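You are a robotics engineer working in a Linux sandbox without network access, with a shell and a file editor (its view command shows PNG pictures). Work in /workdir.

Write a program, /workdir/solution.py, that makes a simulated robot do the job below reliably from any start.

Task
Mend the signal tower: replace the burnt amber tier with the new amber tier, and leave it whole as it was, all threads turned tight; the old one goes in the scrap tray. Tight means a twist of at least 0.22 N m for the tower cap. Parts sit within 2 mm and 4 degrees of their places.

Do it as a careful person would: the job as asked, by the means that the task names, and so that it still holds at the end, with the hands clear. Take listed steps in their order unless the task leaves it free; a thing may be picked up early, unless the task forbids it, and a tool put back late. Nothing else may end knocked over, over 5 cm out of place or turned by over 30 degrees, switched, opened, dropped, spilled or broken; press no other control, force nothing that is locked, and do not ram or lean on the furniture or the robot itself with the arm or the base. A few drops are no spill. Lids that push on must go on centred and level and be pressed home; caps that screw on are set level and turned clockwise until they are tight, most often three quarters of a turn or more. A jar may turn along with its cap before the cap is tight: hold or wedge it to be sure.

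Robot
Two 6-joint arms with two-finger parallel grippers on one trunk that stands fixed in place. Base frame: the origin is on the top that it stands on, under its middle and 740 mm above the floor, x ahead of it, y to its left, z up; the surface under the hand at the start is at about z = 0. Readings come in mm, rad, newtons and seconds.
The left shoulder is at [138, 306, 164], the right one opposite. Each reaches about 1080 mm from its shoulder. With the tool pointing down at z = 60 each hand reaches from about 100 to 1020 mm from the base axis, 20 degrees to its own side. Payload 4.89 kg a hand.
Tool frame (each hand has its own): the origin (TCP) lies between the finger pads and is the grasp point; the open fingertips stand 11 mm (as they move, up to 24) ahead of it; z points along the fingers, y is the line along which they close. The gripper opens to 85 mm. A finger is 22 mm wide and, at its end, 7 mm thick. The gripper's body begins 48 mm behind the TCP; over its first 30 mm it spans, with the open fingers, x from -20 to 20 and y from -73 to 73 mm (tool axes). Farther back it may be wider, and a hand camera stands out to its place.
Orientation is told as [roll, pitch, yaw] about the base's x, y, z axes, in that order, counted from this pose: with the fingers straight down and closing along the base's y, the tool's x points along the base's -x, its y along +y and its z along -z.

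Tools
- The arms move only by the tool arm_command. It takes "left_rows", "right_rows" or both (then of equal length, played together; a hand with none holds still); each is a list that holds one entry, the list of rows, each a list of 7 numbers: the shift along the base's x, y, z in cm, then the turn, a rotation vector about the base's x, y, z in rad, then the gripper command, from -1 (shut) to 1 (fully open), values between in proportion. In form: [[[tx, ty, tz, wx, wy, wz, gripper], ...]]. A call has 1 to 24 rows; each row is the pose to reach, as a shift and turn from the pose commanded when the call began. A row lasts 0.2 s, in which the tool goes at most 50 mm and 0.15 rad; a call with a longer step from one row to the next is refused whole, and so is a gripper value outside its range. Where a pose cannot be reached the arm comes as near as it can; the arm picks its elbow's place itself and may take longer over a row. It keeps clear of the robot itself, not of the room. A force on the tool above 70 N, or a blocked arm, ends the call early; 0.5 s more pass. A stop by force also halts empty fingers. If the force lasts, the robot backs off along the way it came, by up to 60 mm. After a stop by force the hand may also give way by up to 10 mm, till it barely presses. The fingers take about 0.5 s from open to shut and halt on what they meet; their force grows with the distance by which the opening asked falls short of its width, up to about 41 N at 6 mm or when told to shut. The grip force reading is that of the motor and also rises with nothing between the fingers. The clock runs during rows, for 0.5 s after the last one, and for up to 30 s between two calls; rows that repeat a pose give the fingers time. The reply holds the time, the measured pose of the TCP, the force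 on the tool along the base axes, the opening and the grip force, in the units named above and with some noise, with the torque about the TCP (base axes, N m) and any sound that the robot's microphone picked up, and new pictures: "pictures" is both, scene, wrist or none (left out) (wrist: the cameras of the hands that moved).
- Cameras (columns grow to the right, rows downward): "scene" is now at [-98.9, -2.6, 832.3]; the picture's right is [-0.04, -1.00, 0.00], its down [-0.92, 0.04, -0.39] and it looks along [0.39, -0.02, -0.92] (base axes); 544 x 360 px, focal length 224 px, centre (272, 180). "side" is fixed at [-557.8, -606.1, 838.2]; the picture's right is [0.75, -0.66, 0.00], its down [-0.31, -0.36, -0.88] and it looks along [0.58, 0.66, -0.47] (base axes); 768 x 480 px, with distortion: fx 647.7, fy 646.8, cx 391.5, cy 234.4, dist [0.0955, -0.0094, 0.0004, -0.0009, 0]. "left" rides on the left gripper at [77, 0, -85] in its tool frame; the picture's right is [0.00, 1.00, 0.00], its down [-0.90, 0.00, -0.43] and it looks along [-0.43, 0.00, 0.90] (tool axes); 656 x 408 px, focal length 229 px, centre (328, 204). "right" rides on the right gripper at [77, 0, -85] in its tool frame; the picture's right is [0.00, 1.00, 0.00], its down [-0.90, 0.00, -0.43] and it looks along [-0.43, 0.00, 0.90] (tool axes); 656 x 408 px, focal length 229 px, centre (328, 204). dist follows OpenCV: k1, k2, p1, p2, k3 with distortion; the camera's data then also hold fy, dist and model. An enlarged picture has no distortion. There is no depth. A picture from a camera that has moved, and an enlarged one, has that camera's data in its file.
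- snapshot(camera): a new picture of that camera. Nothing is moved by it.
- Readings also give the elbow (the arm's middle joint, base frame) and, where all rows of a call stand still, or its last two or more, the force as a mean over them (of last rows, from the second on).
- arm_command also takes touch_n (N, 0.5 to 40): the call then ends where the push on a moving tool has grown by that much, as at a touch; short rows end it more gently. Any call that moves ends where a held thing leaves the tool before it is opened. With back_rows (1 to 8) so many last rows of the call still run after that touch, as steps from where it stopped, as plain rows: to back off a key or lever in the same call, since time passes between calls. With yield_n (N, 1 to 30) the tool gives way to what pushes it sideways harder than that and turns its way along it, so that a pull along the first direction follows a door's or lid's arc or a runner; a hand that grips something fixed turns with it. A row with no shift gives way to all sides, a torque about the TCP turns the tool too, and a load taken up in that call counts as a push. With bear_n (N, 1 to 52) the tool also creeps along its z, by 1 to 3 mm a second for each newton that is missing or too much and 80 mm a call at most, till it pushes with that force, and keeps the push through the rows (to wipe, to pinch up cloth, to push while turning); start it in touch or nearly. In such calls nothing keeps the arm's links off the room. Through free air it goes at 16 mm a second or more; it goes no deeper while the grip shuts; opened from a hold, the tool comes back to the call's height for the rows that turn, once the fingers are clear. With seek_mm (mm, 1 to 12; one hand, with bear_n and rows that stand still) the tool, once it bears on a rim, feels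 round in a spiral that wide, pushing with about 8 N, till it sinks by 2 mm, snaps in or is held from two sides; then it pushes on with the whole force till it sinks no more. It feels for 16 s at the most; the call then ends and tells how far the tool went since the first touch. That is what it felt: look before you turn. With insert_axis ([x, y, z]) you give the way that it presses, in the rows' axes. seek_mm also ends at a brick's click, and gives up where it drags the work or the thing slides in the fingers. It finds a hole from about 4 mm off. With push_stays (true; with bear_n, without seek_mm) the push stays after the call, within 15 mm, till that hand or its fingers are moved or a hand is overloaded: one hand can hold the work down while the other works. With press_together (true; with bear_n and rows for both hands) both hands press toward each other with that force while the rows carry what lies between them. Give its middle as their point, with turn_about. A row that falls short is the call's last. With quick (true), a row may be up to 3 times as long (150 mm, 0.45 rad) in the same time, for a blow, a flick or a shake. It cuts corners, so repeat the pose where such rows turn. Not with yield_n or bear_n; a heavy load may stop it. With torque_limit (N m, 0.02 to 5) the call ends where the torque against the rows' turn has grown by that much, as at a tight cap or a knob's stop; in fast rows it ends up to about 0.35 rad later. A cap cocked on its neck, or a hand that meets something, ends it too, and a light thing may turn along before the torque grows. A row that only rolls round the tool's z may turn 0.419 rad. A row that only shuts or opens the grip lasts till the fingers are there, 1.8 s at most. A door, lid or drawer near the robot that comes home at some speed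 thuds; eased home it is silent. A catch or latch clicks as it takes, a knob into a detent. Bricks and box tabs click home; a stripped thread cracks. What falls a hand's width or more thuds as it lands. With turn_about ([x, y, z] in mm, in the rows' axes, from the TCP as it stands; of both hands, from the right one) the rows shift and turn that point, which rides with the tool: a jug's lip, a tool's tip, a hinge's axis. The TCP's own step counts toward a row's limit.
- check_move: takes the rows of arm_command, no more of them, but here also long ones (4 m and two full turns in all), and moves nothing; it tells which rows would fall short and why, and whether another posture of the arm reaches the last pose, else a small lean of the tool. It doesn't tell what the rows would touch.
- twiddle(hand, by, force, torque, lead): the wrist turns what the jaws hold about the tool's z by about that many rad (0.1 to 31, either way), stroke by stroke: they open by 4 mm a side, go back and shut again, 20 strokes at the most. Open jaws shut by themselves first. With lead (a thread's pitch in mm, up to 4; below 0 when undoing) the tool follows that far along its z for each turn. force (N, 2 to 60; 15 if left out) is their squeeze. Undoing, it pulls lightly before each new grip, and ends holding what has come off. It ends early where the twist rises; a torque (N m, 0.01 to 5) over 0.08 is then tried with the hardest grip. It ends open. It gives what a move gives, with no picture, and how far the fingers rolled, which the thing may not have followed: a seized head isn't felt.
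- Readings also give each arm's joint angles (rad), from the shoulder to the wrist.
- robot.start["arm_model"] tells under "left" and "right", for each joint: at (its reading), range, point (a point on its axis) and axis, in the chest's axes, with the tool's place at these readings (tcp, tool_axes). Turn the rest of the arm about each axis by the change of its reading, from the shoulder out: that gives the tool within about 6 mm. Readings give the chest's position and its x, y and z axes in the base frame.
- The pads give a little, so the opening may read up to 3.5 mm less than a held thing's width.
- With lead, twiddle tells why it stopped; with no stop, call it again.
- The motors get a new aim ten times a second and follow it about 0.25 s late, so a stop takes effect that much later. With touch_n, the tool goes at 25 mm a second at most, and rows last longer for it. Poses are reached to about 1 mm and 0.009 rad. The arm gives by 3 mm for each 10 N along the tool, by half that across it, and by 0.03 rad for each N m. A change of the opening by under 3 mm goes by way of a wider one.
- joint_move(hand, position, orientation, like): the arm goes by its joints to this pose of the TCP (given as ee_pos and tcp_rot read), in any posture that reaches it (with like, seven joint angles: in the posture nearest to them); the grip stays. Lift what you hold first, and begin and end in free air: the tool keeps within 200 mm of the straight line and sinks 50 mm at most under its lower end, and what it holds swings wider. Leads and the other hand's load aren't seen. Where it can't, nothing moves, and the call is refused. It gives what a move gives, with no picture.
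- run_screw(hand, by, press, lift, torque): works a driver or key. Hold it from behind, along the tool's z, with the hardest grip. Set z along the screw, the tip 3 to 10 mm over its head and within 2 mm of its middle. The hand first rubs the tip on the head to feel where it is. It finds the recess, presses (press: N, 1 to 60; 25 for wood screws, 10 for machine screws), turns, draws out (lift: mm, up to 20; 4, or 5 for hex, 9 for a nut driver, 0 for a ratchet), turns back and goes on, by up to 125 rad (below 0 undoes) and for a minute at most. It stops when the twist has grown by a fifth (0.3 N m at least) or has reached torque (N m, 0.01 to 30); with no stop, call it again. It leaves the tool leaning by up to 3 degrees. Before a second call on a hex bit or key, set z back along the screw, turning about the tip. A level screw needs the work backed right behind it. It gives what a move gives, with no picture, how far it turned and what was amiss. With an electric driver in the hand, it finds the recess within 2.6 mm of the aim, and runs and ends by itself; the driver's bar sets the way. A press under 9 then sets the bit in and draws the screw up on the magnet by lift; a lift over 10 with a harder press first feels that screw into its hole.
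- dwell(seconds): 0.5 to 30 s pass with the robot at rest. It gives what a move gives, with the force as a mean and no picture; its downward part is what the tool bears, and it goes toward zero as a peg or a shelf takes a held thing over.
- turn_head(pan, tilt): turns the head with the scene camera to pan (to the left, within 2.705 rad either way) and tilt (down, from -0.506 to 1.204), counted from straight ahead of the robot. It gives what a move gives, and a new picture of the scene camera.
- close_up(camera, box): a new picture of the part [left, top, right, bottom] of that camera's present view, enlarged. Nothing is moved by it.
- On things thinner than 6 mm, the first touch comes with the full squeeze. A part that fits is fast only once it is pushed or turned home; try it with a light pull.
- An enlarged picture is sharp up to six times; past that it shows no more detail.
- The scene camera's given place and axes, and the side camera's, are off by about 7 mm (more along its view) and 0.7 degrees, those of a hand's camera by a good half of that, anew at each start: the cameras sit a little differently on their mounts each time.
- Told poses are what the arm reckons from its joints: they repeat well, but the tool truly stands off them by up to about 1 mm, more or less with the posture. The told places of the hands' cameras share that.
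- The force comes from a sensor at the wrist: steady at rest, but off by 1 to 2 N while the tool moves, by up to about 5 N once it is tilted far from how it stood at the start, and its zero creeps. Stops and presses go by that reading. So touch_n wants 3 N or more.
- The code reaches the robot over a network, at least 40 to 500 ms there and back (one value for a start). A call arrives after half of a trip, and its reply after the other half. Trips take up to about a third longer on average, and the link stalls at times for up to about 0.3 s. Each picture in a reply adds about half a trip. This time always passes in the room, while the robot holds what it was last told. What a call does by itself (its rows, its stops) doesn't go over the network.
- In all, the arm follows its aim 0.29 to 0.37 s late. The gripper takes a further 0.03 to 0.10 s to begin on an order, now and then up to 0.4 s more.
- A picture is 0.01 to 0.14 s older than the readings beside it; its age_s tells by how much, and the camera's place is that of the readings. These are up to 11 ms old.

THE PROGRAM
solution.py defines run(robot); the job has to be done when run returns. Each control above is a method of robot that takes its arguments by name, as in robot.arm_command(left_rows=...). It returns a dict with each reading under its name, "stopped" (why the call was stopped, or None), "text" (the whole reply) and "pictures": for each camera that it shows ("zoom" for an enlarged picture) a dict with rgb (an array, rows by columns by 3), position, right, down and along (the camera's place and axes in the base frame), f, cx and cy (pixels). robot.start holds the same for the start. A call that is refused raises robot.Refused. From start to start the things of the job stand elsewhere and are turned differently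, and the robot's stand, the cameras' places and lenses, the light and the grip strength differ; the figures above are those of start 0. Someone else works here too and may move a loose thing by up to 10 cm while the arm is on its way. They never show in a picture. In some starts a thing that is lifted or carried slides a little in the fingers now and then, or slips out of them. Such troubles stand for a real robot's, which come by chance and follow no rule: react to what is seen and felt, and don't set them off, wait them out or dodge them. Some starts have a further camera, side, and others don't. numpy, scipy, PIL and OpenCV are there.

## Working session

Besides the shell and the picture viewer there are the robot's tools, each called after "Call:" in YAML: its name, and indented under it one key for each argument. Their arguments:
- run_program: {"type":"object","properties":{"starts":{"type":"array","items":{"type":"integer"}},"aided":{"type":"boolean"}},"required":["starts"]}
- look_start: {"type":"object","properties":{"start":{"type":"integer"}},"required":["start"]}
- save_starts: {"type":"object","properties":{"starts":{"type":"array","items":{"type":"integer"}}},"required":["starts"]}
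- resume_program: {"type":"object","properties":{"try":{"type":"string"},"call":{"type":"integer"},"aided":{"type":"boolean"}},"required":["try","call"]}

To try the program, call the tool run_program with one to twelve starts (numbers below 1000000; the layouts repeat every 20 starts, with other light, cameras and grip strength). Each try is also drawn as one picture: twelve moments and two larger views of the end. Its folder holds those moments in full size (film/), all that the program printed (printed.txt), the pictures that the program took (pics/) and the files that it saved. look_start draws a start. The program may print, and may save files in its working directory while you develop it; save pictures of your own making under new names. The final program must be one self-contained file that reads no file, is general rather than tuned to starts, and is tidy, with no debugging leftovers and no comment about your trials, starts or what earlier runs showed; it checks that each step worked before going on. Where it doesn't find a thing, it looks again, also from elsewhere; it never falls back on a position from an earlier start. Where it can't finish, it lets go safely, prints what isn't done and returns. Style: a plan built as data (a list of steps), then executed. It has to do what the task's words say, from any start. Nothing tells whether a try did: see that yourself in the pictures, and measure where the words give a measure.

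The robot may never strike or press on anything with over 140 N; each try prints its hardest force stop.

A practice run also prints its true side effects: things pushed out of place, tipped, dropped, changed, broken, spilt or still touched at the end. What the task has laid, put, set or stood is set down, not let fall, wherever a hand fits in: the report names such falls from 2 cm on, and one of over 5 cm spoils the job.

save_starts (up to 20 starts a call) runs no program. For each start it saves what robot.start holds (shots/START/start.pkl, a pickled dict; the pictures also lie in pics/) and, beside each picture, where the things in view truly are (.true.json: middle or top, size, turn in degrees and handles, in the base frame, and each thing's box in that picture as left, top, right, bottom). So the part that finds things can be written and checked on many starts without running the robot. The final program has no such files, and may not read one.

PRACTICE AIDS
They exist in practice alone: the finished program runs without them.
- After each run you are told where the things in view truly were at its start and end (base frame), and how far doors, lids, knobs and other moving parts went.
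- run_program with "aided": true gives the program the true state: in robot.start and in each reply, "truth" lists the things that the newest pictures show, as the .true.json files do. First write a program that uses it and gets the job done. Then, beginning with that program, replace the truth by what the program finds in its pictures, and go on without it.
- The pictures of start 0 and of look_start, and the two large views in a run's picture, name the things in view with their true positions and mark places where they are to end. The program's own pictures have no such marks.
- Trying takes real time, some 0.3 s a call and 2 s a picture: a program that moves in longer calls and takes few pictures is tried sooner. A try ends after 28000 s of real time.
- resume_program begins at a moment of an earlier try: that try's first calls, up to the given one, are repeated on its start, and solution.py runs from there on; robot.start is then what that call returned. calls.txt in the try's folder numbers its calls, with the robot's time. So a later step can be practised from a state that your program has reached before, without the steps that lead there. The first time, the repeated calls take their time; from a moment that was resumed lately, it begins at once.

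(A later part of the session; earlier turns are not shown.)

Call:
run_program:
  starts: [234,235,236,237,238,239,340,341,342,343,344,345]

```text
start 234: the program ran to its end; ended at 485 s after 156 calls; force stops 0; side effects: none; picture: runs/035_start234/film.png
truly, at the start (base frame, mm): green tier middle [325.0, -50.0, 55.0], turned -90.0 degrees; new amber tier middle [209.0, -6.0, 21.0], turned 15.0 degrees; red tier middle [325.0, -50.0, 127.0], turned -90.0 degrees; tower cap middle [325.0, -50.0, 156.0], turned -90.0 degrees; burnt amber tier middle [325.0, -50.0, 91.0], turned -90.0 degrees; scrap tray top [330.0, -300.0, 4.0], turned -90.0 degrees; leaflet middle [571.0, 139.0, 133.0], turned -97.0 degrees
truly, at the end (base frame, mm): green tier middle [325.0, -50.0, 55.0], turned -90.0 degrees; new amber tier middle [325.0, -50.0, 91.0], turned 15.0 degrees; red tier middle [325.0, -49.0, 127.0], turned -90.0 degrees; tower cap middle [325.0, -50.0, 156.0], turned 60.0 degrees; burnt amber tier middle [330.0, -301.0, 25.0], turned -90.0 degrees; scrap tray top [330.0, -300.0, 4.0], turned -90.0 degrees; scrap tray middle [330.0, -300.0, 18.0], turned -90.0 degrees
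The cap bears a twist of 0.76 N m.
The tower is mended and the burnt tier is in the scrap tray.

start 235: the program ran to its end; ended at 444 s after 158 calls; force stops 0; side effects: none; picture: runs/035_start235/film.png
truly, at the start (base frame, mm): green tier middle [325.0, 100.0, 55.0], turned -90.0 degrees; new amber tier middle [270.0, 175.0, 21.0], turned -128.0 degrees; red tier middle [325.0, 100.0, 127.0], turned -90.0 degrees; tower cap middle [325.0, 100.0, 156.0], turned -90.0 degrees; burnt amber tier middle [325.0, 100.0, 91.0], turned -90.0 degrees; scrap tray top [330.0, -150.0, 4.0], turned -90.0 degrees; leaflet middle [549.0, 353.0, 133.0], turned -88.0 degrees; scrap tray middle [330.0, -150.0, 18.0], turned -90.0 degrees
truly, at the end (base frame, mm): green tier middle [325.0, 100.0, 55.0], turned -90.0 degrees; new amber tier middle [325.0, 100.0, 91.0], turned -71.0 degrees; red tier middle [325.0, 100.0, 127.0], turned -90.0 degrees; tower cap middle [325.0, 100.0, 156.0], turned 93.0 degrees; burnt amber tier middle [330.0, -149.0, 25.0], turned -90.0 degrees; scrap tray top [330.0, -150.0, 4.0], turned -90.0 degrees; scrap tray middle [330.0, -150.0, 18.0], turned -90.0 degrees
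The cap bears a twist of 0.54 N m.
The tower is mended and the burnt tier is in the scrap tray.

start 236: the program ran to its end; ended at 476 s after 177 calls; force stops 0; side effects: none; picture: runs/035_start236/film.png
truly, at the start (base frame, mm): green tier middle [325.0, 50.0, 55.0], turned -90.0 degrees; new amber tier middle [261.0, 139.0, 21.0], turned -138.0 degrees; red tier middle [325.0, 50.0, 127.0], turned -90.0 degrees; tower cap middle [325.0, 50.0, 156.0], turned -90.0 degrees; burnt amber tier middle [325.0, 50.0, 91.0], turned -90.0 degrees; scrap tray top [330.0, -200.0, 4.0], turned -90.0 degrees; leaflet middle [545.0, 253.0, 133.0], turned -84.0 degrees; scrap tray middle [330.0, -200.0, 18.0], turned -90.0 degrees
truly, at the end (base frame, mm): green tier middle [325.0, 50.0, 55.0], turned -90.0 degrees; new amber tier middle [325.0, 50.0, 91.0], turned -143.0 degrees; red tier middle [325.0, 50.0, 127.0], turned -90.0 degrees; tower cap middle [325.0, 50.0, 156.0], turned 85.0 degrees; burnt amber tier middle [330.0, -200.0, 25.0], turned -90.0 degrees; scrap tray top [330.0, -200.0, 4.0], turned -90.0 degrees; scrap tray middle [330.0, -200.0, 18.0], turned -90.0 degrees
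Trouble with the new tier: the fingers did not close on the part.
The cap bears a twist of 0.84 N m.
The tower is mended and the burnt tier is in the scrap tray.

start 237: the program ran to its end; ended at 471 s after 156 calls; force stops 0; side effects: none; picture: runs/035_start237/film.png
truly, at the start (base frame, mm): green tier middle [275.0, 0.0, 55.0], turned -90.0 degrees; new amber tier middle [341.0, 215.0, 21.0], turned -53.0 degrees; red tier middle [275.0, 0.0, 127.0], turned -90.0 degrees; tower cap middle [275.0, 0.0, 156.0], turned -90.0 degrees; burnt amber tier middle [275.0, 0.0, 91.0], turned -90.0 degrees; scrap tray top [280.0, -250.0, 4.0], turned -90.0 degrees; leaflet middle [565.0, 248.0, 133.0], turned -103.0 degrees; scrap tray middle [280.0, -250.0, 18.0], turned -90.0 degrees
truly, at the end (base frame, mm): green tier middle [275.0, 0.0, 55.0], turned -90.0 degrees; new amber tier middle [275.0, 0.0, 91.0], turned -54.0 degrees; red tier middle [275.0, 0.0, 127.0], turned -90.0 degrees; tower cap middle [275.0, 0.0, 156.0], turned 88.0 degrees; burnt amber tier middle [281.0, -249.0, 25.0], turned -90.0 degrees; scrap tray top [280.0, -250.0, 4.0], turned -90.0 degrees; scrap tray middle [280.0, -250.0, 18.0], turned -90.0 degrees
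The cap bears a twist of 0.66 N m.
The tower is mended and the burnt tier is in the scrap tray.

start 238: the program ran to its end; ended at 442 s after 154 calls; force stops 0; side effects: none; picture: runs/035_start238/film.png
truly, at the start (base frame, mm): green tier middle [275.0, 100.0, 55.0], turned -90.0 degrees; new amber tier middle [136.0, 112.0, 21.0], turned -150.0 degrees; red tier middle [275.0, 100.0, 127.0], turned -90.0 degrees; tower cap middle [275.0, 100.0, 156.0], turned -90.0 degrees; burnt amber tier middle [275.0, 100.0, 91.0], turned -90.0 degrees; scrap tray top [280.0, -150.0, 4.0], turned -90.0 degrees; leaflet middle [483.0, 352.0, 133.0], turned -93.0 degrees; scrap tray middle [280.0, -150.0, 18.0], turned -90.0 degrees; parts bin middle [600.0, 690.0, 63.0], turned -92.0 degrees
truly, at the end (base frame, mm): green tier middle [275.0, 100.0, 55.0], turned -90.0 degrees; new amber tier middle [275.0, 100.0, 91.0], turned -150.0 degrees; red tier middle [275.0, 100.0, 127.0], turned -91.0 degrees; tower cap middle [275.0, 100.0, 156.0], turned 80.0 degrees; burnt amber tier middle [281.0, -149.0, 25.0], turned -90.0 degrees; scrap tray top [280.0, -150.0, 4.0], turned -90.0 degrees; scrap tray middle [280.0, -150.0, 18.0], turned -90.0 degrees
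The cap bears a twist of 0.36 N m.
The tower is mended and the burnt tier is in the scrap tray.

start 239: the program ran to its end; ended at 455 s after 158 calls; force stops 0; side effects: none; picture: runs/035_start239/film.png
truly, at the start (base frame, mm): green tier middle [275.0, 0.0, 55.0], turned -90.0 degrees; new amber tier middle [178.0, 239.0, 21.0], turned -64.0 degrees; red tier middle [275.0, 0.0, 127.0], turned -90.0 degrees; tower cap middle [275.0, 0.0, 156.0], turned -90.0 degrees; burnt amber tier middle [275.0, 0.0, 91.0], turned -90.0 degrees; scrap tray top [280.0, -250.0, 4.0], turned -90.0 degrees; leaflet middle [557.0, 193.0, 133.0], turned -78.0 degrees; scrap tray middle [280.0, -250.0, 18.0], turned -90.0 degrees
truly, at the end (base frame, mm): green tier middle [275.0, 0.0, 55.0], turned -90.0 degrees; new amber tier middle [276.0, 0.0, 91.0], turned -64.0 degrees; red tier middle [275.0, 0.0, 127.0], turned -90.0 degrees; tower cap middle [275.0, 0.0, 156.0], turned 85.0 degrees; burnt amber tier middle [281.0, -249.0, 25.0], turned -90.0 degrees; scrap tray top [280.0, -250.0, 4.0], turned -90.0 degrees; scrap tray middle [280.0, -250.0, 18.0], turned -90.0 degrees
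The cap bears a twist of 0.54 N m.
The tower is mended and the burnt tier is in the scrap tray.

start 340: the program ran to its end; ended at 472 s after 160 calls; force stops 0; side effects: none; picture: runs/035_start340/film.png
truly, at the start (base frame, mm): green tier middle [275.0, 150.0, 55.0], turned -90.0 degrees; new amber tier middle [205.0, 266.0, 21.0], turned -96.0 degrees; red tier middle [275.0, 150.0, 127.0], turned -90.0 degrees; tower cap middle [275.0, 150.0, 156.0], turned -90.0 degrees; burnt amber tier middle [275.0, 150.0, 91.0], turned -90.0 degrees; scrap tray top [280.0, -100.0, 4.0], turned -90.0 degrees; leaflet middle [451.0, 282.0, 133.0], turned -98.0 degrees
truly, at the end (base frame, mm): green tier middle [275.0, 150.0, 55.0], turned -90.0 degrees; new amber tier middle [275.0, 150.0, 91.0], turned -96.0 degrees; red tier middle [275.0, 150.0, 127.0], turned -90.0 degrees; tower cap middle [275.0, 150.0, 156.0], turned 179.0 degrees; burnt amber tier middle [281.0, -100.0, 25.0], turned -90.0 degrees; scrap tray top [280.0, -100.0, 4.0], turned -90.0 degrees; scrap tray middle [280.0, -100.0, 18.0], turned -90.0 degrees
The cap bears a twist of 0.65 N m.
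The tower is mended and the burnt tier is in the scrap tray.

start 341: the program ran to its end; ended at 476 s after 157 calls; force stops 0; side effects: none; picture: runs/035_start341/film.png
truly, at the start (base frame, mm): green tier middle [275.0, 0.0, 55.0], turned -90.0 degrees; new amber tier middle [248.0, 193.0, 21.0], turned 41.0 degrees; red tier middle [275.0, 0.0, 127.0], turned -90.0 degrees; tower cap middle [275.0, 0.0, 156.0], turned -90.0 degrees; burnt amber tier middle [275.0, 0.0, 91.0], turned -90.0 degrees; scrap tray top [280.0, -250.0, 4.0], turned -90.0 degrees; leaflet middle [531.0, 243.0, 133.0], turned -71.0 degrees
truly, at the end (base frame, mm): green tier middle [275.0, 0.0, 55.0], turned -90.0 degrees; new amber tier middle [275.0, 0.0, 91.0], turned 41.0 degrees; red tier middle [275.0, 0.0, 127.0], turned -90.0 degrees; tower cap middle [275.0, 0.0, 156.0], turned 53.0 degrees; burnt amber tier middle [280.0, -249.0, 25.0], turned -90.0 degrees; scrap tray top [280.0, -250.0, 4.0], turned -90.0 degrees; scrap tray middle [280.0, -250.0, 18.0], turned -90.0 degrees
The cap bears a twist of 0.54 N m.
The tower is mended and the burnt tier is in the scrap tray.

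start 342: the program ran to its end; ended at 499 s after 158 calls; force stops 0; side effects: none; picture: runs/035_start342/film.png
truly, at the start (base frame, mm): green tier middle [225.0, 0.0, 55.0], turned -90.0 degrees; new amber tier middle [236.0, 89.0, 21.0], turned -57.0 degrees; red tier middle [225.0, 0.0, 127.0], turned -90.0 degrees; tower cap middle [225.0, 0.0, 156.0], turned -90.0 degrees; burnt amber tier middle [225.0, 0.0, 91.0], turned -90.0 degrees; scrap tray top [230.0, -250.0, 4.0], turned -90.0 degrees; leaflet middle [501.0, 150.0, 133.0], turned -81.0 degrees
truly, at the end (base frame, mm): green tier middle [225.0, 0.0, 55.0], turned -90.0 degrees; new amber tier middle [225.0, 0.0, 91.0], turned 18.0 degrees; red tier middle [225.0, -1.0, 127.0], turned -105.0 degrees; tower cap middle [225.0, 0.0, 156.0], turned 84.0 degrees; burnt amber tier middle [229.0, -250.0, 25.0], turned -90.0 degrees; scrap tray top [230.0, -250.0, 4.0], turned -90.0 degrees; scrap tray middle [230.0, -250.0, 18.0], turned -90.0 degrees
The cap bears a twist of 0.77 N m.
The tower is mended and the burnt tier is in the scrap tray.

start 343: the program ran to its end; ended at 496 s after 188 calls; force stops 0; side effects: none; picture: runs/035_start343/film.png
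truly, at the start (base frame, mm): green tier middle [225.0, 50.0, 55.0], turned -90.0 degrees; new amber tier middle [299.0, 138.0, 21.0], turned -170.0 degrees; red tier middle [225.0, 50.0, 127.0], turned -90.0 degrees; tower cap middle [225.0, 50.0, 156.0], turned -90.0 degrees; burnt amber tier middle [225.0, 50.0, 91.0], turned -90.0 degrees; scrap tray top [230.0, -200.0, 4.0], turned -90.0 degrees; leaflet middle [504.0, 231.0, 133.0], turned -109.0 degrees
truly, at the end (base frame, mm): green tier middle [225.0, 50.0, 55.0], turned -90.0 degrees; new amber tier middle [225.0, 50.0, 91.0], turned -173.0 degrees; red tier middle [225.0, 50.0, 127.0], turned -150.0 degrees; tower cap middle [225.0, 50.0, 156.0], turned -158.0 degrees; burnt amber tier middle [229.0, -200.0, 25.0], turned -90.0 degrees; scrap tray top [230.0, -200.0, 4.0], turned -90.0 degrees; scrap tray middle [230.0, -200.0, 18.0], turned -90.0 degrees
Trouble with the red tier: the part slipped out of the fingers.
Trouble with the red tier: the part slipped out of the fingers.
The cap bears a twist of 0.52 N m.
The tower is mended and the burnt tier is in the scrap tray.

start 344: the program ran to its end; ended at 467 s after 166 calls; force stops 0; side effects: none; picture: runs/035_start344/film.png
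truly, at the start (base frame, mm): green tier middle [225.0, 100.0, 55.0], turned -90.0 degrees; new amber tier middle [8.0, 255.0, 21.0], turned 149.0 degrees; red tier middle [225.0, 100.0, 127.0], turned -90.0 degrees; tower cap middle [225.0, 100.0, 156.0], turned -90.0 degrees; burnt amber tier middle [225.0, 100.0, 91.0], turned -90.0 degrees; scrap tray top [230.0, -150.0, 4.0], turned -90.0 degrees; leaflet middle [537.0, 288.0, 133.0], turned -91.0 degrees; scrap tray middle [230.0, -150.0, 18.0], turned -90.0 degrees; parts bin middle [550.0, 690.0, 63.0], turned -92.0 degrees
truly, at the end (base frame, mm): green tier middle [225.0, 100.0, 55.0], turned -90.0 degrees; new amber tier middle [225.0, 100.0, 91.0], turned 144.0 degrees; red tier middle [225.0, 101.0, 127.0], turned -175.0 degrees; tower cap middle [225.0, 100.0, 156.0], turned 148.0 degrees; burnt amber tier middle [230.0, -150.0, 25.0], turned -90.0 degrees; scrap tray top [230.0, -150.0, 4.0], turned -90.0 degrees; scrap tray middle [230.0, -150.0, 18.0], turned -90.0 degrees
The cap bears a twist of 0.73 N m.
The tower is mended and the burnt tier is in the scrap tray.

start 345: the program ran to its end; ended at 452 s after 154 calls; force stops 0; side effects: none; picture: runs/035_start345/film.png
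truly, at the start (base frame, mm): green tier middle [325.0, 100.0, 55.0], turned -90.0 degrees; new amber tier middle [266.0, -10.0, 21.0], turned -42.0 degrees; red tier middle [325.0, 100.0, 127.0], turned -90.0 degrees; tower cap middle [325.0, 100.0, 156.0], turned -90.0 degrees; burnt amber tier middle [325.0, 100.0, 91.0], turned -90.0 degrees; scrap tray top [330.0, -150.0, 4.0], turned -90.0 degrees; leaflet middle [611.0, 337.0, 133.0], turned -70.0 degrees; scrap tray middle [330.0, -150.0, 18.0], turned -90.0 degrees
truly, at the end (base frame, mm): green tier middle [325.0, 100.0, 55.0], turned -90.0 degrees; new amber tier middle [325.0, 100.0, 91.0], turned 18.0 degrees; red tier middle [325.0, 100.0, 127.0], turned -90.0 degrees; tower cap middle [325.0, 100.0, 156.0], turned 89.0 degrees; burnt amber tier middle [330.0, -149.0, 25.0], turned -90.0 degrees; scrap tray top [330.0, -150.0, 4.0], turned -90.0 degrees; scrap tray middle [330.0, -150.0, 18.0], turned -90.0 degrees
The cap bears a twist of 0.75 N m.
The tower is mended and the burnt tier is in the scrap tray.
```

```bash
cd /workdir && md5sum solution.py core_v8.py && python -m py_compile solution.py && wc -l solution.py && for s in 236 343; do echo "== $s"; cat runs/035_start$s/printed.txt; done; ls runs | tail -15
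```

```text
491c120f9de6b3bc06ae1e4d16c4cc3a  solution.py
491c120f9de6b3bc06ae1e4d16c4cc3a  core_v8.py
1397 solution.py
== 236
Trouble with the new tier: the fingers did not close on the part.
The cap bears a twist of 0.84 N m.
The tower is mended and the burnt tier is in the scrap tray.
== 343
Trouble with the red tier: the part slipped out of the fingers.
Trouble with the red tier: the part slipped out of the fingers.
The cap bears a twist of 0.52 N m.
The tower is mended and the burnt tier is in the scrap tray.
034_start231
034_start232
034_start233
035_start234
035_start235
035_start236
035_start237
035_start238
035_start239
035_start340
035_start341
035_start342
035_start343
035_start344
035_start345
```

View /workdir/runs/035_start236/film.png

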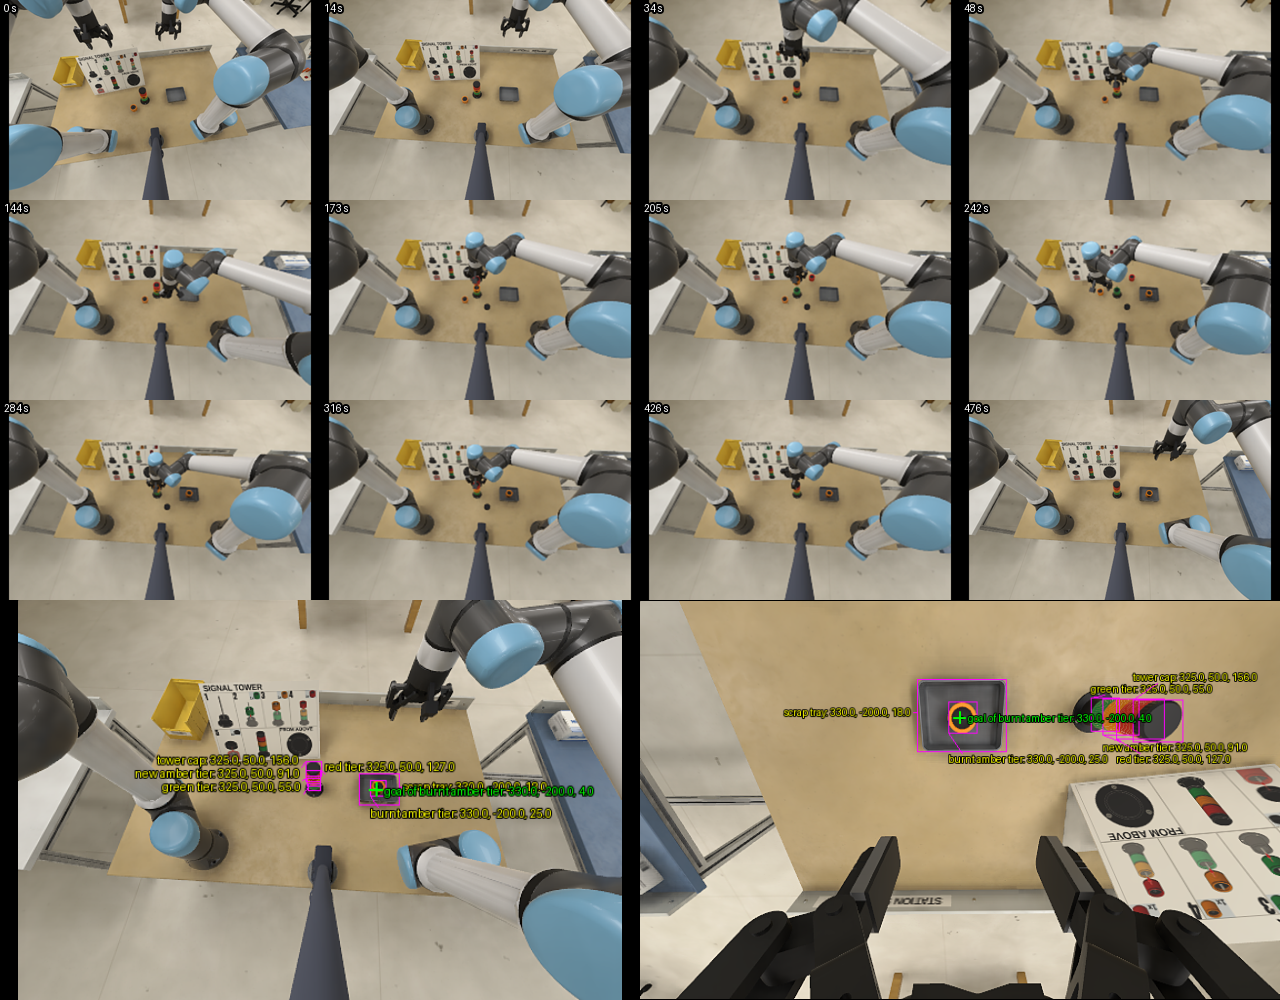

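View /workdir/runs/035_start343/film.png

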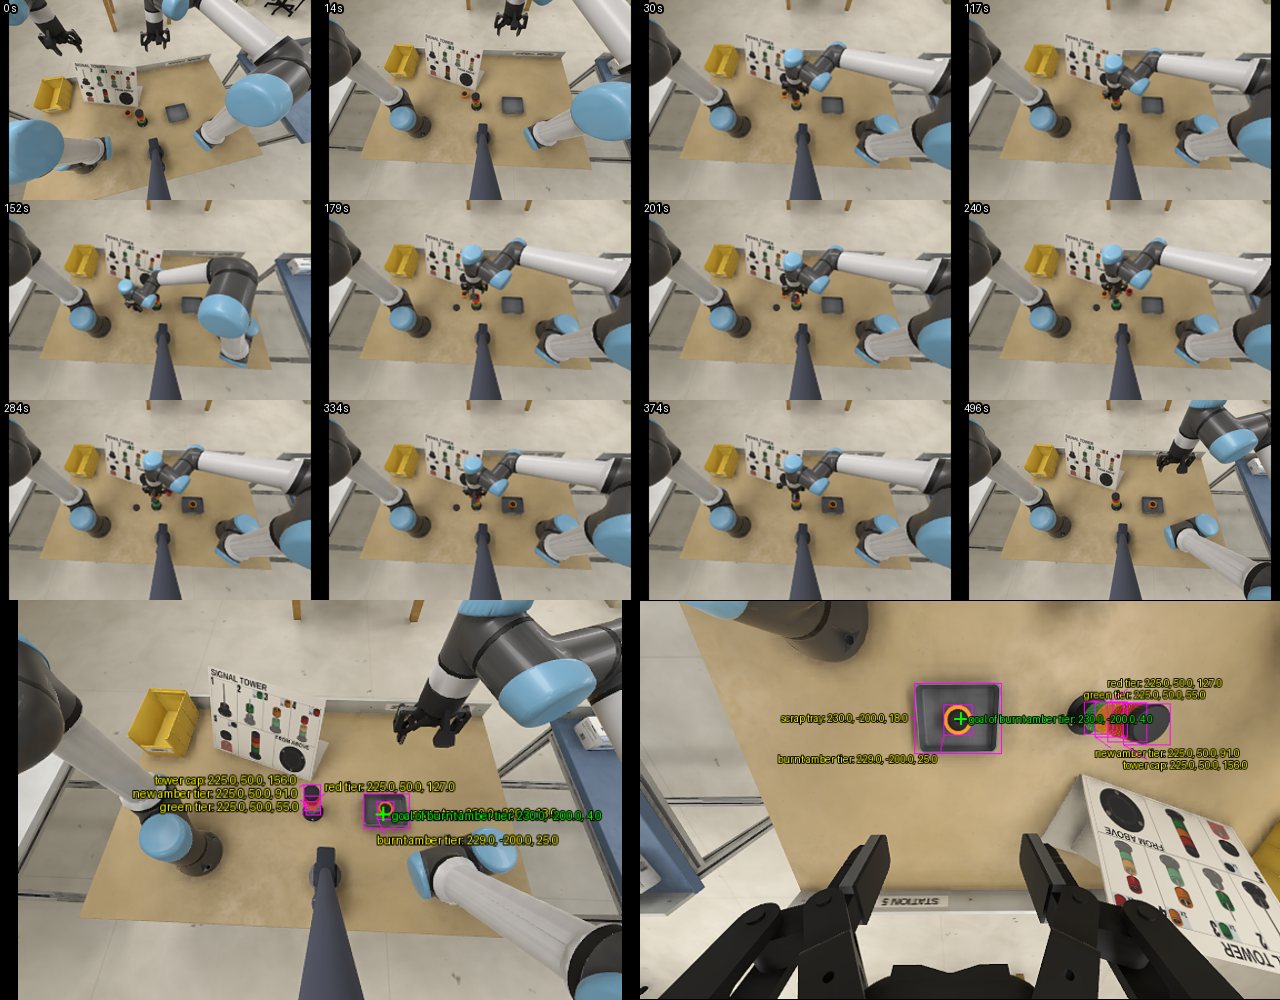

